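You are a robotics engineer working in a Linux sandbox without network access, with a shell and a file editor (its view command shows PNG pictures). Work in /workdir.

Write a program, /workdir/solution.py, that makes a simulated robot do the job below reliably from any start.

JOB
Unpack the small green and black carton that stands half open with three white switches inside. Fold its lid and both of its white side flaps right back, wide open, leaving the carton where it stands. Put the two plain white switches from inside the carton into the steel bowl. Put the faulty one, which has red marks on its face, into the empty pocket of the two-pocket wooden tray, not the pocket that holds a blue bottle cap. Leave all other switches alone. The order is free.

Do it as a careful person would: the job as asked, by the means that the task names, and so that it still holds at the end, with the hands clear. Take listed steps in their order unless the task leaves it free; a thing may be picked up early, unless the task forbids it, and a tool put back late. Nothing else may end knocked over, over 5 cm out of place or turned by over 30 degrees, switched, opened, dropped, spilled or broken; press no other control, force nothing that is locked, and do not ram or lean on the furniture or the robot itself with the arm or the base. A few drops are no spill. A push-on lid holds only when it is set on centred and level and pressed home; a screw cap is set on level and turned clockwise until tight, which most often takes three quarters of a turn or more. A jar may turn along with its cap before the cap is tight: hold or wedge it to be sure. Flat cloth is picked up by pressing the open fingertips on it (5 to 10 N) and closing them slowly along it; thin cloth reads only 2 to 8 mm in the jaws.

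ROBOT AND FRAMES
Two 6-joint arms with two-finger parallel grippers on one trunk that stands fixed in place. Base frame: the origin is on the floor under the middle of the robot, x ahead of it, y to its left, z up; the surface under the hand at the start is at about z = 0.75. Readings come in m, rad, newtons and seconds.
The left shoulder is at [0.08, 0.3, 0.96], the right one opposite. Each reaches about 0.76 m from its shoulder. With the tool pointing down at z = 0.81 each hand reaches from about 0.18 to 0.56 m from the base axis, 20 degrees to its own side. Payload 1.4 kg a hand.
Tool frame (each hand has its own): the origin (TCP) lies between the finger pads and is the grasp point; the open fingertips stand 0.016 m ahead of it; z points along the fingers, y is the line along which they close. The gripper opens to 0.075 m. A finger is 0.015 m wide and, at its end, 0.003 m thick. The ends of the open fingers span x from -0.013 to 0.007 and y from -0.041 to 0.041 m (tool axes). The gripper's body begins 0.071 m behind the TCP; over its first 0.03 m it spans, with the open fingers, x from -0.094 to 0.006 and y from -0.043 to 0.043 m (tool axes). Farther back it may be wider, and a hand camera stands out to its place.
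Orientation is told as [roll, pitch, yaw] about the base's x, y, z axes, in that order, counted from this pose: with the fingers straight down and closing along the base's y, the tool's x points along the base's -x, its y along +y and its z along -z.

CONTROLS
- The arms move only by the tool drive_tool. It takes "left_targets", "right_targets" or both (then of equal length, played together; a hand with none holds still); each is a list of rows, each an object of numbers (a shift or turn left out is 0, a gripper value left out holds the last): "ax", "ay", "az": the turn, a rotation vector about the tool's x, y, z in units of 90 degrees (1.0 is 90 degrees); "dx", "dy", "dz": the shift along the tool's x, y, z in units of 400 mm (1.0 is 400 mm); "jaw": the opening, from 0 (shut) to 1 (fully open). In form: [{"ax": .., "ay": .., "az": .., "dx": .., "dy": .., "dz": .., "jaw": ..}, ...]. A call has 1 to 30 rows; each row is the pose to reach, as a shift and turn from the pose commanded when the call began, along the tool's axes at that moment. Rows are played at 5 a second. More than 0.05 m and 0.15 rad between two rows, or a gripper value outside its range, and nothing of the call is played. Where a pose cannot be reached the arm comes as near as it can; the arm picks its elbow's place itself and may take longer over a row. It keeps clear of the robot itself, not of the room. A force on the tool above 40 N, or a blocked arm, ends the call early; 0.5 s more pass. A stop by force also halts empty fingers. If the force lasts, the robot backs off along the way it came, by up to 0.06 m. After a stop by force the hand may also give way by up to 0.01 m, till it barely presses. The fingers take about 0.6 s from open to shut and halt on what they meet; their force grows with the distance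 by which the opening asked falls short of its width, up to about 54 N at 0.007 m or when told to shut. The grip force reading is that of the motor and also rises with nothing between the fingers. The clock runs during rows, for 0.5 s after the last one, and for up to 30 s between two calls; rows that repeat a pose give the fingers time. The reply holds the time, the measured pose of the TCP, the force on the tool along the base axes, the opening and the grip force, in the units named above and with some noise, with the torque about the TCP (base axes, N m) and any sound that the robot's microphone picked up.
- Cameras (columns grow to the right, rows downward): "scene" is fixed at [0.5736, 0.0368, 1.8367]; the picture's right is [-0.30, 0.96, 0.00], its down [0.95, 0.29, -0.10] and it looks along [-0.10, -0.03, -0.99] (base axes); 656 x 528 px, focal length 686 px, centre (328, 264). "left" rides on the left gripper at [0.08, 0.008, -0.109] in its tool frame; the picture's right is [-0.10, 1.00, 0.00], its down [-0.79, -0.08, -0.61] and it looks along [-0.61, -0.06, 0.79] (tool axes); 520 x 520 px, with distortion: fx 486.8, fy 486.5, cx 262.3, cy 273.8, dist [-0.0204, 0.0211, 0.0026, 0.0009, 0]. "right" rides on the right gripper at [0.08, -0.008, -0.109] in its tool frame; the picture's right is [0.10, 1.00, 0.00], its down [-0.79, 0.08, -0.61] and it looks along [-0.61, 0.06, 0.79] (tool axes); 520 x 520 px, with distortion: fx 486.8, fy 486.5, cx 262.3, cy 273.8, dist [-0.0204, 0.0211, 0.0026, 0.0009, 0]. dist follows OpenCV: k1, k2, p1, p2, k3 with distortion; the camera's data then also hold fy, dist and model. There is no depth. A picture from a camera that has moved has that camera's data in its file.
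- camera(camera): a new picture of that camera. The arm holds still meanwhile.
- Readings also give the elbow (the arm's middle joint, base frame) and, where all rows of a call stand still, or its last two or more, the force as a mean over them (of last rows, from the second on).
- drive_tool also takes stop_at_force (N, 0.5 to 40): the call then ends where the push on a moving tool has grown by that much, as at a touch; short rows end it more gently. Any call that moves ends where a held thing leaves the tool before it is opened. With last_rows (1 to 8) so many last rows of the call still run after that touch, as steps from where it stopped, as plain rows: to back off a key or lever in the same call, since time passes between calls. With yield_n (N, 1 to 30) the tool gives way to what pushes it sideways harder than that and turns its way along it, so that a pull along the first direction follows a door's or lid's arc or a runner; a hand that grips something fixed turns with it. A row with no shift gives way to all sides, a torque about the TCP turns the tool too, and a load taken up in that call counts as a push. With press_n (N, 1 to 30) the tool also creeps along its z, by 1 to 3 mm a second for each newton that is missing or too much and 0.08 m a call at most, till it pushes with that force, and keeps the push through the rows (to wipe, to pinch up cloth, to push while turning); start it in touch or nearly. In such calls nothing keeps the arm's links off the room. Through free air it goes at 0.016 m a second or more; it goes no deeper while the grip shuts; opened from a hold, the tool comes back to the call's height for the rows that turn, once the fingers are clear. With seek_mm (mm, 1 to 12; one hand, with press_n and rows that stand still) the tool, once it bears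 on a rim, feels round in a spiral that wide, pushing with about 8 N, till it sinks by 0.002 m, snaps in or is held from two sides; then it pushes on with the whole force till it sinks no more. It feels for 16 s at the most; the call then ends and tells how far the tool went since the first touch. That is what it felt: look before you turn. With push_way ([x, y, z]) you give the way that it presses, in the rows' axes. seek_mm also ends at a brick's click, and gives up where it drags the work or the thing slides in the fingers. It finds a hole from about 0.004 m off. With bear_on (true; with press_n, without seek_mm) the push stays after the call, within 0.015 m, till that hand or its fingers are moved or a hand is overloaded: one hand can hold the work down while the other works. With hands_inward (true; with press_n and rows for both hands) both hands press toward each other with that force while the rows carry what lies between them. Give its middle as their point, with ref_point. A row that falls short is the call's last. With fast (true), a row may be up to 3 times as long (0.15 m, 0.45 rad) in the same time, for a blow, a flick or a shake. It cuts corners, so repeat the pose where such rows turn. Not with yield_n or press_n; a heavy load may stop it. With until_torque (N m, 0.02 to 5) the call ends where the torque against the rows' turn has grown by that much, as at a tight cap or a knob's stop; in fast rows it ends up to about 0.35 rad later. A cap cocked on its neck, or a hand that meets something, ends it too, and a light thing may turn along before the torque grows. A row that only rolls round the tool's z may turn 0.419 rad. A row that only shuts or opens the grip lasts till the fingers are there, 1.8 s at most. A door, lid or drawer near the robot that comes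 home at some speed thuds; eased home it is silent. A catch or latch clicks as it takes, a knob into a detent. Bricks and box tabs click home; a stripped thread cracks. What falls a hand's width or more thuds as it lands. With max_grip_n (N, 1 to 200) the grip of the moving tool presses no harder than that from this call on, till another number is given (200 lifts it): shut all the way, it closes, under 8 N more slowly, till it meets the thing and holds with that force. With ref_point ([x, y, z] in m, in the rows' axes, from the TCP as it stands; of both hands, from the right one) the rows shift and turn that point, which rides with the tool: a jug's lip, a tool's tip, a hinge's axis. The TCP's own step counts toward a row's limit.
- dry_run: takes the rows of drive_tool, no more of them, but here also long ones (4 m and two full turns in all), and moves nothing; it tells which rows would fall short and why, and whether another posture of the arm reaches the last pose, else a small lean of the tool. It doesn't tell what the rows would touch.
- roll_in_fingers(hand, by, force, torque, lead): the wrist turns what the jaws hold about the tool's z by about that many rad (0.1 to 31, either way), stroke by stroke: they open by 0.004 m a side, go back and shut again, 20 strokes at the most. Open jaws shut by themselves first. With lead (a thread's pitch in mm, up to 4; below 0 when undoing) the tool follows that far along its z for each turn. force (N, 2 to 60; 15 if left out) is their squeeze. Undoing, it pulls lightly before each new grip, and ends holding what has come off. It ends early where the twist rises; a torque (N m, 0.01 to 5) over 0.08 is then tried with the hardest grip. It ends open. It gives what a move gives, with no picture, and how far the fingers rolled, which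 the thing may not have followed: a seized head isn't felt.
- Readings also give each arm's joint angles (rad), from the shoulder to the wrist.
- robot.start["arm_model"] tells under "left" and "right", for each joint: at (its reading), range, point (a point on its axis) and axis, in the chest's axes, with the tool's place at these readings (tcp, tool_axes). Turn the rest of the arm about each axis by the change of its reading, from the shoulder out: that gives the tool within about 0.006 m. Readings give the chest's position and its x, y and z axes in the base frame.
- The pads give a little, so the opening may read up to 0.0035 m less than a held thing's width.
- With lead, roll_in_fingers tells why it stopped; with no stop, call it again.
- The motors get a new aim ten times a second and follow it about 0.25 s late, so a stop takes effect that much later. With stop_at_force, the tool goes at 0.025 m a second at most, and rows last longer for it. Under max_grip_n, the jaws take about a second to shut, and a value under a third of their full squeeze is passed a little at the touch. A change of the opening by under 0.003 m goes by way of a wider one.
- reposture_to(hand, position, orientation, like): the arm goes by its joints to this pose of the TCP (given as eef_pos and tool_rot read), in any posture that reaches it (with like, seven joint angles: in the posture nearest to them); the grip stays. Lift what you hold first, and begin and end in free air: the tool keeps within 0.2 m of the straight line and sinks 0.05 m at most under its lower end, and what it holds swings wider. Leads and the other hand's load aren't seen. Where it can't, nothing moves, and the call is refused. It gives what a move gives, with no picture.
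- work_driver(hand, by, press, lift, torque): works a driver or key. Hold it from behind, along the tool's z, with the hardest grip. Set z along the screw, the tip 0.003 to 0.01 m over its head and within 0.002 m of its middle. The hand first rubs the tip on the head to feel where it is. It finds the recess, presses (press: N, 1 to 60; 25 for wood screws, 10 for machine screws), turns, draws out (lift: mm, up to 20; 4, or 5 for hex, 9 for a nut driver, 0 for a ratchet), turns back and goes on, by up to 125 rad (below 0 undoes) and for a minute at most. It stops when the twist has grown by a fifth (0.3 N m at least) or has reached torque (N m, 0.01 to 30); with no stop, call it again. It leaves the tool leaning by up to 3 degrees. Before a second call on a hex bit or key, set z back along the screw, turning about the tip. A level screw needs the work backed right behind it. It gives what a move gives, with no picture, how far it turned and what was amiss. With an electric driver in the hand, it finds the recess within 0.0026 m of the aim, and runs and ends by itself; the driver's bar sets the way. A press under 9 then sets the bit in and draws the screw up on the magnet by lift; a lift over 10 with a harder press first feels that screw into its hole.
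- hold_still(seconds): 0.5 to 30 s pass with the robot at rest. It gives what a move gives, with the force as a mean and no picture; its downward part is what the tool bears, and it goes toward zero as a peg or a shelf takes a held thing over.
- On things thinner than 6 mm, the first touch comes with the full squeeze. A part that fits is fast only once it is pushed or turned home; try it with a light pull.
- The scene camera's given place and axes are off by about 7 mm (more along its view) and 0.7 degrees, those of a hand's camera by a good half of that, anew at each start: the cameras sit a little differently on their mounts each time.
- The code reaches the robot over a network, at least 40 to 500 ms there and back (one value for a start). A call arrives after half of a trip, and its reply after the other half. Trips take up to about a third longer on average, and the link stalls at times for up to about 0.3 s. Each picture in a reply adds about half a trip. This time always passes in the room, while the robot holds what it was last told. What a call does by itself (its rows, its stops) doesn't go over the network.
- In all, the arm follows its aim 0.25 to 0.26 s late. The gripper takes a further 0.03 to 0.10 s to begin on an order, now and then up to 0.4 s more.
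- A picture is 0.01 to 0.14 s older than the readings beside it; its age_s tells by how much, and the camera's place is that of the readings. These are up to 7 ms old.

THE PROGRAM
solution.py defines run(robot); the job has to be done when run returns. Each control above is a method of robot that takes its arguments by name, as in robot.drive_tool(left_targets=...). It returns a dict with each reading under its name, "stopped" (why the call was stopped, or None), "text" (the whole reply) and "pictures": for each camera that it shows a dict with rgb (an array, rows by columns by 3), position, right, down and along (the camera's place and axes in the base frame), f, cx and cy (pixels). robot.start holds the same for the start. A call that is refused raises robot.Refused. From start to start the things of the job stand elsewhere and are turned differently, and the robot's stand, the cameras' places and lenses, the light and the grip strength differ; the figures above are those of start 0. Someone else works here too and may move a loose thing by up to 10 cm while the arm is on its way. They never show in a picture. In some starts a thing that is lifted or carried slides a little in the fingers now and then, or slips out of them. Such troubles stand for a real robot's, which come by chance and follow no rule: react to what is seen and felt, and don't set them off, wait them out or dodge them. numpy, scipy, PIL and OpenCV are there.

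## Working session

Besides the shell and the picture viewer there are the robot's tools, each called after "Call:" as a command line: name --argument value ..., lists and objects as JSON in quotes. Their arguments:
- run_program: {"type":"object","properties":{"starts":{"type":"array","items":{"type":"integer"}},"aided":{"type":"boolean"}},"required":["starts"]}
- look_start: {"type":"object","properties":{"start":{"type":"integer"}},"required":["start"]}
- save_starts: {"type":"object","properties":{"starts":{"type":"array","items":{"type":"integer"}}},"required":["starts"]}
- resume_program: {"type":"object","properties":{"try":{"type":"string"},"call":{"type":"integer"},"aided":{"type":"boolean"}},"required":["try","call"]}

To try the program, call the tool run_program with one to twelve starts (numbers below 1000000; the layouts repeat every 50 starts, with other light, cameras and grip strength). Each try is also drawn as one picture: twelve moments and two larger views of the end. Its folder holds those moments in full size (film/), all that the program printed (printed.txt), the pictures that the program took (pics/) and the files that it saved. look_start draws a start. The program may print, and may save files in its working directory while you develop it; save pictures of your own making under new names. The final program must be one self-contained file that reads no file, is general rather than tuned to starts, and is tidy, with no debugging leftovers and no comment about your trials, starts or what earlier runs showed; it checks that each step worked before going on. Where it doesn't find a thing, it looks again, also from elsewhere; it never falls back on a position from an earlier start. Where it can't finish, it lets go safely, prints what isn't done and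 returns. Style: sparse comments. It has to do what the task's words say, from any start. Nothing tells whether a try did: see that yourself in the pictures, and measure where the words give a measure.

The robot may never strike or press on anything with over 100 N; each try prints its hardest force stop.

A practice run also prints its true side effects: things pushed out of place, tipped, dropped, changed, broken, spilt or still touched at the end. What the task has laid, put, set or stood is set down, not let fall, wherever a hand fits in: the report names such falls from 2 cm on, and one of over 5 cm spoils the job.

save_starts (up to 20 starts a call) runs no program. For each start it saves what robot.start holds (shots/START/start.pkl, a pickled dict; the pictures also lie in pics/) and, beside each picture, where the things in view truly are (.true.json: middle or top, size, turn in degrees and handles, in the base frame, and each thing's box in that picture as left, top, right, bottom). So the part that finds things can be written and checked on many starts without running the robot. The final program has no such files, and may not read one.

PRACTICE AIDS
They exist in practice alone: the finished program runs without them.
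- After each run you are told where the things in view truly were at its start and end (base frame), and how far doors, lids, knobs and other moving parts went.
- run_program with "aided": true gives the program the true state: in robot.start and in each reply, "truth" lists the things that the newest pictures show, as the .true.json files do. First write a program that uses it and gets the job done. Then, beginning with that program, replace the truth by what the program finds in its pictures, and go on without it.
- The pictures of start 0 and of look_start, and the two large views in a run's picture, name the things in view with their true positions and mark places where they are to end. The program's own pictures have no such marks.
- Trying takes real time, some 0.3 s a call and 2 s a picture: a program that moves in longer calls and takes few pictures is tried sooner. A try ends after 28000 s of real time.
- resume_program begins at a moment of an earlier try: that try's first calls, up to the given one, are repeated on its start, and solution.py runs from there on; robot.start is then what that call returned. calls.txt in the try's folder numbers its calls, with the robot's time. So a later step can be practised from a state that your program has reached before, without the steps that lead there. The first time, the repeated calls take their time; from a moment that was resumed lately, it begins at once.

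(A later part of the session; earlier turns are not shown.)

```bash
cd /workdir; cat src/c_view.py
```

```text
# ---------------------------------------------------------------- fitting shapes to pictures

def sample(img, uv):
    uv = np.asarray(uv, np.float32)
    flat = uv.reshape(-1, uv.shape[-2], 2)
    return cv2.remap(img, flat[..., 0], flat[..., 1], cv2.INTER_LINEAR).reshape(uv.shape[:-1] + img.shape[2:])


def edge_strength(gx, gy, nx, ny, signed):
    across = gx * nx + gy * ny
    e = np.maximum(np.where(signed, across, np.abs(across)) - 1.5 * np.abs(gy * nx - gx * ny) - 0.004, 0)
    return (e / (e + 0.04)).astype(np.float32)


def hidden(P, eye, faces):
    out = np.zeros(len(P), bool)
    d = eye - P
    for q in faces:
        n = np.cross(q[2] - q[0], q[3] - q[1])
        n /= np.linalg.norm(n)
        gap = (q[0] - P) @ n
        t = gap / (d @ n + 1e-12)
        inward = np.cross(n, np.roll(q, -1, 0) - q)
        inside = ((P + d * t[:, None]) @ inward.T > (q * inward).sum(1)).all(1)
        out |= (t > 0) & (t < 1) & (np.abs(gap) > 0.0022) & inside
    return out


class View:
    def __init__(self, pic):
        self.rgb = np.ascontiguousarray(pic["rgb"])
        self.pose = np.array(pic["position"], float), square(np.array([pic["right"], pic["down"], pic["along"]]).T)
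        self.f = np.array([pic["f"], pic.get("fy", pic["f"])])
        self.c = np.array([pic["cx"], pic["cy"]]) - 0.5
        self.dist = np.array(pic.get("dist", np.zeros(5)), float)
        self.grey = self.rgb.astype(np.float32) @ np.float32([0.3, 0.5, 0.2])
        self.tone = cv2.GaussianBlur(np.log(self.grey + 0.4 * np.median(self.grey) + 8), (0, 0), 0.8)
        self.gx = cv2.Sobel(self.tone, cv2.CV_32F, 1, 0, scale=0.125)
        self.gy = cv2.Sobel(self.tone, cv2.CV_32F, 0, 1, scale=0.125)
        self.free = np.zeros(self.grey.shape, np.float32)
        self.free[3:-3, 3:-3] = 1
        self.maps = {}

    def project(self, P, pose=None):
        p, R = pose or self.pose
        Q = (np.asarray(P) - p) @ R
        z = np.maximum(Q[..., 2], 1e-3)
        x, y = np.clip(Q[..., 0] / z, -4, 4), np.clip(Q[..., 1] / z, -4, 4)
        k1, k2, p1, p2 = self.dist[:4]
        r = np.minimum(x * x + y * y, 1.0)
        g = 1 + k1 * r + k2 * r * r
        u = x * g + 2 * p1 * x * y + p2 * (r + 2 * x * x)
        v = y * g + p1 * (r + 2 * y * y) + 2 * p2 * x * y
        return np.stack([u, v], -1) * self.f + self.c

    def at_height(self, uv, z):
        p, R = self.pose
        ray = R @ np.r_[(np.asarray(uv) - self.c) / self.f, 1]
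        return p + ray * (z - p[2]) / ray[2]

    def pixels_per_metre(self, P):
        return self.f[0] / max((P - self.pose[0]) @ self.pose[1][:, 2], 0.05)

    def beside(self, P, grow):
        """One for the pixels that are more than grow away from the hull of the points, else zero."""
        hull = cv2.convexHull(np.clip(self.project(P), -2000, 2000).astype(np.int32))
        return cv2.polylines(cv2.fillConvexPoly(np.ones_like(self.free), hull, 0), [hull], True, 0, 2 * grow)

    def mask(self, P, grow):
        self.free *= self.beside(P, grow)

    def colours(self, P):
        return sample(self.rgb.astype(np.float32), self.project(P))

    def blobs(self, test, z, least):
        """Middles of the patches whose colour passes the test, largest first; least is an area in square metres."""
        r, g, b = np.moveaxis(cv2.GaussianBlur(self.rgb.astype(np.float32), (0, 0), 1.0), -1, 0)
        n, _, stats, mids = cv2.connectedComponentsWithStats((test(r, g, b) & (self.free > 0)).astype(np.uint8))
        found = [(stats[i, 4], self.at_height(mids[i], z)) for i in range(1, n)]
        return [P for area, P in sorted(found, key=lambda f: -f[0])
                if area > least * self.pixels_per_metre(P) ** 2 and in_workspace(P)]

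    def edge_map(self, k, signed, blur):
        key = (k % (24 if signed else 12), signed, blur)
        if key not in self.maps:
            a = k * np.pi / 12
            e = edge_strength(self.gx, self.gy, np.cos(a), np.sin(a), signed) * self.free
            e = cv2.dilate(e, np.ones((2 * blur - 1,) * 2, np.uint8))
            self.maps[key] = cv2.GaussianBlur(e, (0, 0), 0.8 * blur) - 0.2 * self.free
        return self.maps[key]


def in_workspace(P):
    return 0.2 < P[0] < 0.95 and abs(P[1]) < 0.6


class Marks:
    """Points along those edges of a model that a camera sees."""

    def __init__(self, view, model, pose=None, spacing=6, margin=0, cover=()):
        edges, faces = model
        pose = pose or view.pose
        ends = np.clip(view.project(edges[:, :2], pose), -200, 850)
        count = np.clip(np.linalg.norm(ends[:, 0] - ends[:, 1], axis=1) / spacing, 1, 60).astype(int)
        which = np.repeat(np.arange(len(edges)), count)
        t = np.concatenate([(np.arange(n) + 0.5) / n for n in count])[:, None]
        e = edges[which]
        P = e[:, 0] + (e[:, 1] - e[:, 0]) * t
        uv = view.project(P, pose)
        d = view.project(P + 0.01 * (e[:, 1] - e[:, 0]), pose) - uv
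        n = np.c_[-d[:, 1], d[:, 0]] / (np.linalg.norm(d, axis=1)[:, None] + 1e-9)
        n[((view.project(P + 0.01 * e[:, 2], pose) - uv) * n).sum(1) < 0] *= -1
        keep = ~hidden(P, pose[0], list(faces) + list(cover)) & ((P - pose[0]) @ pose[1][:, 2] > 0.03)
        if margin:
            keep &= ((uv > -margin) & (uv < np.array(view.free.shape[::-1]) + margin)).all(1)
        else:
            keep &= sample(view.free, uv) > 0.99
        self.which, self.t, self.uv, self.n = which[keep], t[keep], uv[keep], n[keep]
        self.signed, self.share = e[keep, 2].any(1), keep.mean()
        self.hit = np.zeros(keep.sum())

    def points(self, edges):
        e = edges[self.which]
        return e[:, 0] + (e[:, 1] - e[:, 0]) * self.t

    def best_shift(self, view, reach, blur):
        """The shift within reach pixels that lays the marks best on the picture's edges, and its merit."""
        size = 2 * reach + 1
        total = np.zeros((size, size), np.float32)
        h, w = view.free.shape
        bins = np.round(np.arctan2(self.n[:, 1], self.n[:, 0]) * 12 / np.pi).astype(int)
        for (u, v), k, signed in zip((np.round(self.uv).astype(int) - reach).tolist(), bins.tolist(), self.signed.tolist()):
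            u0, v0, u1, v1 = max(u, 0), max(v, 0), min(u + size, w), min(v + size, h)
            if u1 > u0 and v1 > v0:
                total[v0 - v:v1 - v, u0 - u:u1 - u] += view.edge_map(k, signed, blur)[v0:v1, u0:u1]
        v, u = np.unravel_index(total.argmax(), total.shape)
        return total[v, u] / (len(bins) + 4), np.array([u - reach, v - reach])


class Fit:
    """Fits the parameters x of build(x) -> (model, camera pose) to a picture's edges, from wide to narrow search."""

    def __init__(self, view, build, x, sigma, widths, prior=None, spacing=6, cover=()):
        self.x, sigma = np.array(x, float), np.array(sigma, float)
        prior = self.x.copy() if prior is None else prior
        loose = np.flatnonzero(sigma > 0)
        self.score, self.spread = 0.0, sigma.copy()
        for width in widths:
            self.marks = marks = Marks(view, *build(self.x), spacing, cover=cover)
            if len(marks.uv) < 6:
                return
            steps = np.arange(-width, width + 0.01, 0.5)
            uv = marks.uv[:, None] + steps[:, None] * marks.n[:, None]
            e = edge_strength(sample(view.gx, uv), sample(view.gy, uv), marks.n[:, :1], marks.n[:, 1:], marks.signed[:, None])
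            e *= sample(view.free, uv) * (e >= np.roll(e, 1, 1)) * (e >= np.roll(e, -1, 1))
            e[:, [0, -1]] = 0
            best = (e * np.exp(-0.7 * (steps / width) ** 2)).argmax(1)
            weight, gap = e[np.arange(len(e)), best], steps[best]
            J = np.zeros((len(gap), len(loose)))
            for k, i in enumerate(loose):
                model, pose = build(self.x + 1e-4 * np.eye(len(sigma))[i])
                J[:, k] = ((view.project(marks.points(model[0]), pose) - marks.uv) * marks.n).sum(1) * 1e4
            step = np.zeros(len(loose))
            for _ in range(5):
                w = 0.3 * weight / (1 + ((gap - J @ step) / (0.3 * width)) ** 2) / max(1, width / 3) ** 2
                self.information = (J.T * w) @ J
                H = self.information + np.diag(sigma[loose] ** -2)
                step = np.linalg.solve(H, (J.T * w) @ gap + (prior - self.x)[loose] / sigma[loose] ** 2)
            self.x[loose] += step
        marks.hit = (np.abs(gap - J @ step) < min(1.6, 0.5 * width)) * np.minimum(weight / 0.3, 1)
        self.score = marks.hit.mean()
        self.spread[loose] = np.sqrt(np.diag(np.linalg.inv(H)))


def search(view, model, seeds, reach, sigma, keep=3, cover=(), blur=2):
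    """Fits of a model (x, y, ...) from its most promising seeds, each free to shift by reach metres; best first."""
    def shifted(s, metres, blur):
        shape = model(s)
        mid = shape[0][:, 0].mean(0)
        marks = Marks(view, shape, spacing=7, margin=30, cover=cover)
        merit, duv = marks.best_shift(view, int(min(metres * view.pixels_per_metre(mid), 120)) + 1, blur)
        s = np.array(s, float)
        s[:2] += (view.at_height(view.project(mid) + duv, mid[2]) - mid)[:2]
        return merit, s

    rough = sorted((shifted(s, reach, blur) for s in seeds), key=lambda r: -r[0])[:keep]
    fits = [Fit(view, lambda x: (model(x), view.pose), shifted(s, 0.01, blur)[1], sigma, [5, 4, 3, 2.5, 2], spacing=4, cover=cover)
            for _, s in rough]
    return sorted(fits, key=lambda f: -f.score)


def around(P, reach, step):
    offsets = np.arange(-round(reach / step), round(reach / step) + 1) * step
    return [(P[0] + dx, P[1] + dy) for dx in offsets for dy in offsets]


def is_green(r, g, b):
    return (g > 1.12 * r) & (g > 1.35 * b) & (g > 50)


def is_blue(r, g, b):
    return (b > 1.35 * r) & (b > 1.2 * g) & (b > 45)


def leaf_marks(view, s, leaf):
    edges = [e for f in leaf_faces(leaf, s[leaf]) for e in outline(f)[1:]]
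    return Marks(view, (placed(*frame(s), edges)[0], carton_model(s)[1]), spacing=5)


def scan_leaf(view, s, leaf):
    """The angle at which the most of the leaf's outline lies on edges of the picture."""
    def merit(angle):
        marks = leaf_marks(view, np.r_[s[:leaf], angle, s[leaf + 1:]], leaf)
        return marks.best_shift(view, 1, 2)[0] * np.sqrt(len(marks.uv)) - 0.3 * abs(angle - s[leaf])
    return max(np.linspace(rad(15), LEAF_OPEN[leaf], 64), key=merit)


def find_carton(view, known):
    last = known.get("carton")
    if last is None:
        seeds = [(*xy, a, *HALF_OPEN) for P in view.blobs(is_green, TABLE + 0.16, 8e-4)[:2]
                 for xy in around(P, 0.07, 0.07) for a in rad(np.arange(0, 360, 8))]
    else:
        seeds = [(*xy, last[2] + a, *last[3:]) for xy in around(last, 0.08, 0.08) for a in rad(np.arange(-35, 36, 7))]
    return search(view, carton_model, seeds, 0.05, SIGMA["carton"], blur=3)


def find_tray(view, known):
    """The tray is the two-pocket frame around a blue cap."""
    seeds = [(P[0] + POCKET * np.cos(a), P[1] + POCKET * np.sin(a), a)
             for P in view.blobs(is_blue, TABLE + 0.02, 2e-4)[:4] for a in rad(np.arange(0, 360, 6))]
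    return search(view, tray_model, seeds, 0.03, SIGMA["tray"])


def find_round(view, model):
    seeds = [(*xy, 0) for xy in around((0.58, 0.0), 0.55, 0.11) if in_workspace(xy)]
    return [fit for fit in search(view, model, seeds, 0.06, SIGMA["bowl"], keep=8) if fit.marks.share > 0.5]


def ring_colour(view, s, radius, height):
    return np.median(view.colours(world(s, ring(radius, height))), axis=0)


def find_bowl(view, known):
    def is_steel(s):
        inner, outer = ring_colour(view, s, 0.048, 0.046), ring_colour(view, s, 0.075, 0.046)
        return inner.min() > 0.6 * inner.max() and inner.sum() > 1.1 * outer.sum()
    return [fit for fit in find_round(view, bowl_model) if is_steel(fit.x)]


def find_cup(view, known):
    def is_cup(s):
        rim, inner = ring_colour(view, s, 0.03, 0.075), ring_colour(view, s, 0.008, 0.02)
        apart = "bowl" not in known or np.linalg.norm(s[:2] - known["bowl"][:2]) > 0.06
        return apart and rim.min() > 0.5 * rim.max() and rim.sum() > 1.3 * inner.sum()
    return [fit for fit in find_round(view, cup_model) if is_cup(fit.x)]


def find_ground(view, things):
    """The ground's height under points: whatever is brighter than the table, and not known, is some low thing on it."""
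    cell, corner = 0.005, np.array([0.1, -0.7])
    uv = view.project(np.c_[corner + cell * grid(range(180), range(280)).T, np.full(180 * 280, TABLE)].reshape(180, 280, 3))
    unknown = view.free.copy()
    for name, s in things.items():
        P = MODEL[name](s)[0][:, 0]
        unknown *= view.beside(np.r_[P, P * [1, 1, 0] + TABLE * UP], 4)
    wood = np.median(sample(view.tone, view.project(world(things["carton"], ring(0.19, 0.0, 60)))))
    bright = (sample(unknown * (view.tone > wood + 0.45), uv) > 0.5).astype(np.uint8)
    bright = cv2.dilate(cv2.erode(bright, np.ones((5, 5), np.uint8)), np.ones((9, 9), np.uint8))

    def ground(P):
        i = np.clip(((P[..., :2] - corner) / cell + 0.5).astype(int), 0, np.array(bright.shape) - 1)
        return TABLE + 0.022 * bright[i[..., 0], i[..., 1]]
    return ground


def distinct(fits, apart):
    kept = []
    for fit in fits:
        if all(np.linalg.norm(fit.x[:2] - other.x[:2]) > apart for other in kept):
            kept.append(fit)
    return kept


def redness(view, s, cover):
    """How much redder than the plate's middle the places of the crosses look."""
    def red(points):
        p, R = switch_frame(s)
        P = p + np.c_[points, np.full(len(points), PLATE[3])] @ R.T
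        seen = ~hidden(P, view.pose[0], cover) & (sample(view.free, view.project(P)) > 0.99)
        c = view.colours(P)[seen] + 1
        return np.log(c[:, 0] / c[:, 1]) if seen.mean() > 0.8 else None
    patch = grid(np.linspace(-0.003, 0.003, 5), np.linspace(-0.003, 0.003, 5)).T
    plain = red(grid(np.linspace(-0.005, 0.005, 5), np.linspace(-0.005, 0.005, 5)).T)
    corners = [red(patch + corner) for corner in grid([-0.0226, 0.0226], [-0.0075, 0.0075]).T]
    corners = [c.mean() for c in corners if c is not None]
    return np.mean(corners) - np.median(plain) if corners and plain is not None else 0.0


MODEL = {"carton": carton_model, "tray": tray_model, "bowl": bowl_model, "cup": cup_model}
FINDER = {"carton": find_carton, "tray": find_tray, "bowl": find_bowl, "cup": find_cup}
SIGMA = {"carton": [0.02, 0.02, 0.1, 0, 0, 0], "tray": [0.02, 0.02, 0.1], "bowl": [0.02, 0.02, 0], "cup": [0.02, 0.02, 0],
         "switch": [0.01, 0.01, 0.2, 0, 0, 0]}
```

```bash
cd /workdir; cat src/d_arm.py src/e_plan.py
```

```text
# ---------------------------------------------------------------- arms

FRICTION = rad([0.1, 0.55, 0.35, 0.3, 0.25, 0.2])
# Joint offsets, the shift between the scene camera's world and the robot's, and the shift of the hand camera.
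ERROR_SIGMA = np.r_[rad([1.3, 1.3, 1.3, 1.5, 1.5, 3.0]), 0.015, 0.015, 0.002, 0.0015, 0.0015, 0.0015]


class Chain:
    """Closed-form kinematics over the angles yaw, upper arm, elbow, wrist, side and roll."""

    def __init__(self, model, chest):
        pt, axes = np.array(model["point"]) + chest, np.array(model["axis"])
        R, tcp = square(np.array(model["tool_axes"]).T), np.array(model["tcp"]) + chest
        wrist = pt[6] + axes[6] * ((pt[5] - pt[6]) @ axes[6])
        self.base = pt[0, :2]
        self.shoulder = np.array([np.linalg.norm(pt[1, :2] - self.base), pt[1, 2]])
        self.links = np.linalg.norm([pt[3] - pt[1], pt[4] - pt[3], wrist - pt[4]], axis=1)
        self.wrist = R.T @ (wrist - tcp)
        q = self.angles(tcp, R)
        side = np.array([-np.sin(q[0]), np.cos(q[0]), 0])
        used = [0, 1, 3, 4, 5, 6]
        sign = np.sign((axes[used] * [UP, -side, side, side, np.cross(R[:, 2], side), R[:, 2]]).sum(1))
        room = np.array(model["range"])[used] - np.array(model["at"])[used, None]
        self.limits = np.sort(q[:, None] + sign[:, None] * room, axis=1)
        self.limits[2, 0] = rad(8)

    def angles(self, p, R):
        l1, l2, l3 = self.links
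        w = p + R @ self.wrist
        d, a = w[..., :2] - self.base, R[..., 2]
        yaw = np.arctan2(d[..., 1], d[..., 0])
        c, s = np.cos(yaw), np.sin(yaw)
        side = np.arcsin(np.clip(a[..., 1] * c - a[..., 0] * s, -1, 1))
        pitch = np.arctan2(-a[..., 2], a[..., 0] * c + a[..., 1] * s)
        r = np.linalg.norm(d, axis=-1) - self.shoulder[0] - l3 * np.cos(pitch)
        z = w[..., 2] - self.shoulder[1] + l3 * np.sin(pitch)
        elbow = np.arccos(np.clip((r * r + z * z - l1 * l1 - l2 * l2) / (2 * l1 * l2), -1, 1))
        upper = np.arctan2(z, r) + np.arctan2(l2 * np.sin(elbow), l1 + l2 * np.cos(elbow))
        x0 = -np.stack([np.sin(pitch) * c, np.sin(pitch) * s, np.cos(pitch)], -1)
        roll = np.arctan2((np.cross(x0, R[..., 0]) * a).sum(-1), (x0 * R[..., 0]).sum(-1))
        return np.stack([yaw, upper, elbow, pitch + upper - elbow, side, roll], -1)

    def joints(self, q):
        """Shoulder, elbow and the two points of the wrist."""
        slopes = np.cumsum(q[..., 1:4] * [1, -1, -1], -1)
        steps = np.stack([np.cos(slopes), np.sin(slopes)], -1) * self.links[:, None]
        r, z = np.moveaxis(self.shoulder + np.cumsum(np.insert(steps, 0, 0, axis=-2), -2), -1, 0)
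        return np.stack([self.base[0] + r * np.cos(q[..., :1]), self.base[1] + r * np.sin(q[..., :1]), z], -1)

    def pose(self, q):
        yaw, upper, elbow, wrist, side, roll = np.moveaxis(q, -1, 0)
        R = about(2, yaw) @ about(1, wrist - upper + elbow - np.pi / 2) @ about(0, side) @ DOWN_POSE @ about(2, roll)
        return self.joints(q)[..., 3, :] - R @ self.wrist, R


class Arm:
    """Angles q are as the motors read them; poses are true ones, as far as the arm's errors are known."""

    def __init__(self, robot, name):
        self.robot, self.name, self.side = robot, name, 1 if name == "left" else -1
        self.chain = Chain(robot.start["arm_model"][name], np.array(robot.start["chest position"]))
        self.error, self.doubt = np.zeros(12), np.diag(ERROR_SIGMA ** 2)
        self.read(robot.start)
        self.goal, self.lead, self.sent, self.opening = self.q, np.zeros(6), self.reading, JAW

    def read(self, reply):
        roll, pitch, yaw = reply[self.name + "_tool_rot"]
        R = about(2, yaw) @ about(1, pitch) @ about(0, roll) @ DOWN_POSE
        self.reading = np.array(reply[self.name + "_eef_pos"]), R
        self.q, self.width = self.chain.angles(*self.reading), reply[self.name + "_grip_width"]

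    def pose(self, q=None, error=None):
        error = self.error if error is None else error
        p, R = self.chain.pose((self.q if q is None else q) + error[:6])
        return p + error[6:9], R

    def camera(self, mount, error):
        p, R = self.pose(error=error)
        return p + R @ (mount[0] + error[9:]), R @ mount[1]

    def angles(self, p, R):
        return self.chain.angles(p - self.error[6:9], R) - self.error[:6]

    def room(self, q):
        """How far the angles are from the joints' limits and from the stretched arm."""
        return np.minimum(q - self.chain.limits[:, 0], self.chain.limits[:, 1] - q).min(-1)

    def raised(self, q, height, slant=0.0):
        """The hand higher up, drawn back by slant, and tilted so much more that it stays within reach."""
        p, R = self.pose(q)
        height = np.asarray(height, float)[..., None]
        across = np.stack([np.sin(q[..., 0]), -np.cos(q[..., 0]), 0 * q[..., 0]], -1)
        return self.angles(p + height * (UP - slant * R[..., 2] * [1, 1, 0]), rot(1.3 * height * across) @ R)

    def send(self, qs, **options):
        p, R = self.chain.pose(qs)
        for i in range(0, len(qs), 30):
            p0, R0 = self.sent
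            steps = np.c_[(p[i:i + 30] - p0) @ R0 / 0.4, rvec(R0.T @ R[i:i + 30]) / (np.pi / 2)].tolist()
            rows = [dict(zip(("dx", "dy", "dz", "ax", "ay", "az"), step), jaw=float(self.opening / JAW)) for step in steps]
            reply = self.robot.drive_tool(**{self.name + "_targets": rows}, **options)
            self.read(reply)
            self.sent = p[i + len(rows) - 1], R[i + len(rows) - 1]
            if reply["stopped"]:
                self.goal, self.lead, self.sent = self.q, np.zeros(6), self.reading
                raise Retry(f"the {self.name} arm was stopped: {reply['stopped']}")

    def between(self, vias, pace):
        """Angles from via to via, in steps of at most pace metres."""
        path = [vias[0]]
        for a, b in zip(vias, vias[1:]):
            p, R = self.chain.pose(span(a, b, 9))
            turn = np.linalg.norm(rvec(np.swapaxes(R[:-1], 1, 2) @ R[1:]), axis=1).max()
            longest = max(np.linalg.norm(np.diff(p, axis=0), axis=1).max() / pace, turn / min(6 * pace, 0.11))
            path += list(span(a, b, int(8 * longest) + 2)[1:])

    def follow(self, vias, pace=0.03):
        """Each joint is led by its friction in the way that it turns."""
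        path = self.between([self.goal, *vias], pace)
        path = np.r_[path[:-1], path[-1] + np.outer([0.4, 0.1, 0, 0], path[-2] - path[-1])]
        aims = []
        for q, step in zip(path[1:], np.diff(path, axis=0)):
            self.lead = np.clip(self.lead + 4 * step, -FRICTION, FRICTION)
            aims.append(q + self.lead)
        self.goal = path[-1]
        self.send(np.array(aims))

    def miss(self):
        return self.pose(self.goal)[0] - self.pose()[0]

    def settle(self, near=0.002):
        """Works off what friction left of the way, by those joints first that needn't turn back."""
        for _ in range(5):
            miss = self.miss()
            if not near < np.linalg.norm(miss) < 0.015:
                return
            J = (self.pose(self.q + 1e-4 * np.eye(6))[0] - self.pose()[0]).T * 1e4
            weight = np.ones(6)
            for _ in range(2):
                step = weight * (J.T @ np.linalg.solve((J * weight) @ J.T + 0.002 * np.eye(3), miss))
                weight = np.where(step * self.lead < 0, 0.15, 1.0)
            back = (step * self.lead < 0) & (np.abs(step) * np.linalg.norm(J, axis=0) > 0.001)
            self.lead = np.where(back, np.sign(step) * FRICTION, self.lead + step)
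            self.send(np.array([self.goal + self.lead] * 2))

    def jaws(self, opening):
        self.opening = opening
        self.send(np.array([self.goal + self.lead] * 3))


# ---------------------------------------------------------------- planning

FAR = 0.03
TIP = np.array([0.001, 0.0, 0.016])
CAMERA = np.array([0.08, 0.0, -0.109])
GRASP_OPENING = 0.0085
RELEASE_OPENING = 0.004
HEIGHTS = np.linspace(0, 0.08, 17)


class Room:
    """Obstacles: flat plates with half their thickness, round things by their profile, and the ground's height."""

    def __init__(self, plates, rounds=(), ground=lambda P: TABLE):
        self.plates, self.rounds, self.ground = list(plates), list(rounds), ground
        planes = []
        for q, half in self.plates:
            n = np.cross(q[2] - q[0], q[3] - q[1])
            normals = np.r_[np.cross(np.roll(q, -1, 0) - q, n), [n]]
            normals /= np.linalg.norm(normals, axis=1)[:, None]
            planes.append(np.c_[normals, (normals * q[[0, 1, 2, 3, 0]]).sum(1)])
        self.planes = np.float32(planes)

    def distance(self, P, reach):
        out = np.full(len(P), reach, np.float32)
        x, y, z = np.float32(P.T).copy()

        def near(lo, hi):
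            lo, hi = np.float32(lo - reach), np.float32(hi + reach)
            return np.flatnonzero((z < hi[2]) & (x > lo[0]) & (x < hi[0]) & (y > lo[1]) & (y < hi[1]))

        for (q, half), planes in zip(self.plates, self.planes):
            k = near(q.min(0) - half, q.max(0) + half)
            d = planes[:, :3] @ [x[k], y[k], z[k]] - planes[:, 3:]
            beside, off = d[:4].max(0), np.abs(d[4]) - half
            gap = np.hypot(np.maximum(beside, 0), np.maximum(off, 0)) + np.minimum(np.maximum(beside, off), 0)
            out[k] = np.minimum(out[k], gap)
        for s, profile in self.rounds:
            wide, top = np.max(profile, axis=0)
            k = near(np.r_[s[:2] - wide, 0], np.r_[s[:2] + wide, TABLE + top])
            r, h = np.hypot(x[k] - np.float32(s[0]), y[k] - np.float32(s[1])), z[k] - TABLE
            for (r0, h0), (r1, h1) in zip(profile, profile[1:]):
                t = np.clip(((r - r0) * (r1 - r0) + (h - h0) * (h1 - h0)) / ((r1 - r0) ** 2 + (h1 - h0) ** 2), 0, 1)
                out[k] = np.minimum(out[k], np.hypot(r - r0 - t * (r1 - r0), h - h0 - t * (h1 - h0)))
        return out

    def clearance(self, p, R, balls):
        """Bare points, such as the fingertips, may come close to the ground."""
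        P = p[..., None, :] + balls[:, :3] @ np.swapaxes(R, -1, -2)
        gap = self.distance(P.reshape(-1, 3), FAR + balls[:, 3].max()).reshape(P.shape[:-1])
        if balls[:, 3].any():
            gap = np.minimum(gap, P[..., 2] - self.ground(P))
        return np.minimum((gap - balls[:, 3]).min(-1), FAR)

    def hand_clearance(self, p, R, width):
        return np.minimum(self.clearance(p, R, finger_balls(width)), self.clearance(p, R, body_balls(width)))


def switch_plates(s):
    p, R = switch_frame(s)
    return [(p + rect(x, y, (low + high) / 2) @ R.T, (high - low) / 2) for x, y, low, high in (PLATE, BODY, ROCKER)]


def strain(arm, q):
    """A nearly stretched arm is imprecise, and the joints have their limits."""
    return (np.maximum(rad(34) - q[..., 2], 0) / rad(5)) ** 2 + (np.maximum(0.12 - arm.room(q), 0) / 0.01) ** 2


def crowding(gap, wanted):
    return (np.maximum(wanted - gap, 0) / 0.002) ** 2 + np.maximum(0.002 - gap, 0) / 0.0002


def heading_to(arm, P):
    return np.arctan2(P[1] - arm.chain.base[1], P[0] - arm.chain.base[0])


def easy_tilt(arm, P):
    """The least tilt at which the arm reaches the place with ease."""
    tilts = rad(np.arange(0, 90, 2))
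    q = arm.angles(np.array([P[0], P[1], TABLE + 0.02]), facing(heading_to(arm, P), tilts))
    return tilts[np.argmin(strain(arm, q) + tilts * 20)]


class Plan:
    """The best way within the bounds, found by evolution, or the best one near an earlier plan.

    ways(*x) gives the angles and the cost of candidates, gaps(angles, *x) their clearance, which takes longer.
    """

    def __init__(self, arm, bounds, ways, gaps, wanted, least, earlier=None):
        rng, (low, high) = np.random.default_rng(0), np.transpose(bounds)
        X = earlier.x[None] if earlier else rng.uniform(low, high, (12000, len(low)))
        best = []
        for spread in (0.02, 0.01, 0.005, 0) if earlier else (0.12, 0.08, 0.05, 0.03, 0.02, 0.01, 0):
            q, cost = ways(*X.T)
            order = np.argsort(cost)[:1800]
            for k in np.split(order, range(150, len(order), 150)):
                if len(best) == 15 and cost[k[0]] > best[-1][0]:
                    break
                gap = gaps(q[k], *X[k].T)
                best = sorted([*best, *zip(cost[k] + crowding(gap, wanted), gap, X[k], q[k])], key=lambda b: b[0])[:15]
            X = np.array([b[2] for b in best])[rng.integers(len(best), size=450)]
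            X = np.clip(X + rng.normal(size=X.shape) * spread * (high - low), low, high)
        self.arm, (self.cost, self.gap, self.x, self.q) = arm, best[0]
        self.safe = self.gap > least and arm.room(self.q).min() > 0.06


def plan_view(arm, room, hold, P, distance, lowest):
    """A pose from which the hand camera looks down steeply at P, past the fingers and what they hold."""
    def ways(heading, tilt, off, far):
        R = facing(heading_to(arm, P) + heading, tilt)
        p = P - turned(R, CAMERA + (distance * far)[:, None] * np.c_[-np.sin(off), 0 * off, np.cos(off)])
        q = arm.angles(p, R)
        cost = ((tilt + off - rad(34)) / rad(7)) ** 2 + ((heading + heading_to(arm, P) / 2) / rad(12)) ** 2
        cost += ((off - rad(20 if hold else 26)) / rad(4)) ** 2 + ((far - 1) / 0.2) ** 2
        return q, cost + strain(arm, q) + (np.maximum(lowest - p[:, 2], 0) / 0.003) ** 2

    bounds = [rad([-30, 30]), rad([8, 60]), rad([18, 35]), (1, 1.4)]
    return Plan(arm, bounds, ways, lambda q, *x: room.hand_clearance(*arm.pose(q), JAW), FAR, 0.015)


def plan_grasp(arm, room, s, ideal_tilt, earlier=None):
    centre, lying = switch_frame(s)
    width = 2 * (PLATE[1] + GRASP_OPENING)

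    def ways(tilt, lean, twist, along, flip):
        R = lying @ about(2, np.pi * np.round(flip) + twist) @ about(0, lean) @ facing(0.0, tilt)
        depth = -0.003 + np.abs(np.sin(lean)) * width / 2 + 0.006 * np.sin(tilt)
        q = arm.angles(centre + np.c_[along, 0 * along, depth] @ lying.T - R @ TIP, R)
        middle = along * (1 - 2 * np.round(flip)) - 0.008 * np.tan(tilt)
        cost = (lean / rad(5)) ** 2 + (twist / rad(5)) ** 2 + (middle / 0.007) ** 2 + ((tilt - ideal_tilt) / rad(8)) ** 2
        return q, cost + strain(arm, q)

    def gaps(q, tilt, lean, twist, *rest):
        gap = room.hand_clearance(*arm.pose(arm.raised(q[:, None], HEIGHTS[::4])), width).min(1)
        return np.minimum(gap, GRASP_OPENING - 0.012 * np.abs(np.sin(twist)))

    bounds = [rad([0, 66]), rad([-15, 15]), rad([-14, 14]), (-0.018, 0.018), (0, 1)]
    return Plan(arm, bounds, ways, gaps, 0.008, 0.001, earlier)


class Hold:
    """Where a gripped switch sits in the tool's frame."""

    def __init__(self, s, p, R, width, faulty):
        centre, lying = switch_frame(s)
        self.width, self.faulty = width, faulty
        self.p = R.T @ (centre - p) * [1, 0, 1]
        up = lying[:, 2] @ R * [1, 0, 1]
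        up /= np.linalg.norm(up)
        self.R = np.c_[np.cross([0, 1, 0], up), [0, 1, 0], up]
        self.points = switch_points()
        self.balls = np.c_[self.points @ self.R.T + self.p, np.zeros(len(self.points))]

    def fits(self, width):
        return abs(width - self.width) < 0.006


def plan_place(arm, room, hold, middle, reach, ground, apart=0.0, earlier=None):
    """Sets the held switch down on the ground within reach of middle; with apart, so that a second one fits beside it."""
    rest = ground(middle) - hold.points[:, 2].min()
    plates, rounds = Room(room.plates), Room([], room.rounds)

    def lies(yaw, along, aside, pitch, bank, lift):
        lying = about(2, heading_to(arm, middle) + yaw) @ about(1, pitch) @ about(0, bank)
        offset = turned(about(2, heading_to(arm, middle) + yaw), np.c_[along, aside, 0 * along]) + np.r_[middle[:2], 0]
        P = offset[:, None] + hold.points @ np.swapaxes(lying, 1, 2)
        return offset + np.outer((ground(P) - P[..., 2]).max(1) + lift, UP), lying

    def ways(yaw, along, aside, pitch, bank, lift, slant):
        centre, lying = lies(yaw, along, aside, pitch, bank, lift)
        R = lying @ hold.R.T
        q = arm.angles(centre - R @ hold.p, R)
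        fall = centre[:, 2] - rest
        cost = (fall / 0.005) ** 2 + (np.maximum(fall - 0.014, 0) / 0.003) ** 2 + (pitch / rad(12)) ** 2 + (bank / rad(14)) ** 2
        cost += (along / reach) ** 2 + ((np.abs(aside) - apart) / (0.002 if apart else reach)) ** 2 + slant ** 2
        return q, cost + strain(arm, q) + (yaw / rad(60)) ** 2

    def gaps(q, *x):
        p, R = arm.pose(arm.raised(q[:, None], HEIGHTS, x[6][:, None, None]))
        gap = [room.hand_clearance(p[:, ::2], R[:, ::2], hold.width + 2 * RELEASE_OPENING),
               plates.clearance(p, R, hold.balls) + 0.002,
               rounds.clearance(p, R, hold.balls) + np.maximum(0.008 - 0.3 * HEIGHTS, 0)]
        if apart:
            p, R = p[:, ::4] - 2 * x[2][:, None, None] * R[:, :1, :, 1] * [1, 1, 0], R[:, ::4]
            twin = np.minimum(plates.hand_clearance(p, R, hold.width), plates.clearance(p, R, hold.balls))
            gap.append(np.maximum(twin, 0.1 * twin) + 0.003)
        return np.concatenate(gap, 1).min(1)

    bounds = [rad([-80, 80]), (-reach, reach), (-reach, reach), rad([-40, 25]), rad([-50, 50]), (0, 0.025), (0, 1.2)]
    plan = Plan(arm, bounds, ways, gaps, 0.008, -0.001, earlier)
    (centre,), _ = lies(*plan.x[:6, None])
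    plan.fall, plan.way = centre[2] - rest, arm.raised(plan.q, HEIGHTS, plan.x[6])
    plan.lie = np.array([*centre[:2], heading_to(arm, middle) + plan.x[0], rest, 0, 0])
    return plan


def plan_push(arm, room, carton, leaf, beyond, earlier=None):
    """Shut fingers enter beside the leaf and carry it round its hinge; room holds all but the leaf."""
    angles = np.r_[carton[leaf], np.linspace(carton[leaf], LEAF_OPEN[leaf], 9)]
    inward = np.r_[0.035, np.full(7, 0.001), 0.001 - beyond / 2, 0.001 - beyond]
    way = world(carton, leaf_point(leaf, angles, 0, 0)) - world(carton, leaf_point(leaf, angles, 0, 0, 1.0))
    corners = grid([-0.006, 0.006], [-0.003, 0.003], [0])
    leaves = [Room((world(carton, f), 0.001) for f in leaf_faces(leaf, a)) for a in angles]
    shank = np.array([b for b in finger_balls(0) if b[2] < -0.015])

    def ways(heading, tilt, roll, along, r):
        R = facing(heading_to(arm, carton) + heading, tilt, roll)[:, None]
        P = world(carton, leaf_point(leaf, angles, r[:, None], along[:, None], inward))
        ahead = (turned(np.swapaxes(R, -1, -2), way) @ corners).max(-1)
        q = arm.angles(P - ahead[..., None] * way - R @ TIP, R)
        cost = (roll / rad(60)) ** 2 + (heading / rad(30)) ** 2 + ((r - 0.07) / 0.015) ** 2 + ((along - 0.01) / 0.04) ** 2
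        return q, cost + strain(arm, q).max(1)

    def gaps(q, *x):
        p, R = arm.pose(np.concatenate([arm.raised(q[:, :1], [0.03, 0.06]), q[:, ::3]], 1))
        gap = np.minimum(room.hand_clearance(p, R, 0).min(1) - 0.004, leaves[0].hand_clearance(p[:, :3], R[:, :3], 0).min(1))
        for i in (1, 2, 3):
            gap = np.minimum(gap, leaves[3 * i].clearance(p[:, i + 2], R[:, i + 2], body_balls(0)) + 0.005)
        return np.minimum(gap, leaves[-1].clearance(p[:, -1], R[:, -1], shank))

    reach = [(-0.06, 0.06), (0.045, 0.07)] if leaf == LID else [(-0.01, 0.03), (0.045, 0.05)]
    return Plan(arm, [rad([-45, 45]), rad([15, 70]), rad([-90, 90]), *reach], ways, gaps, 0.012, 0.0, earlier)
```

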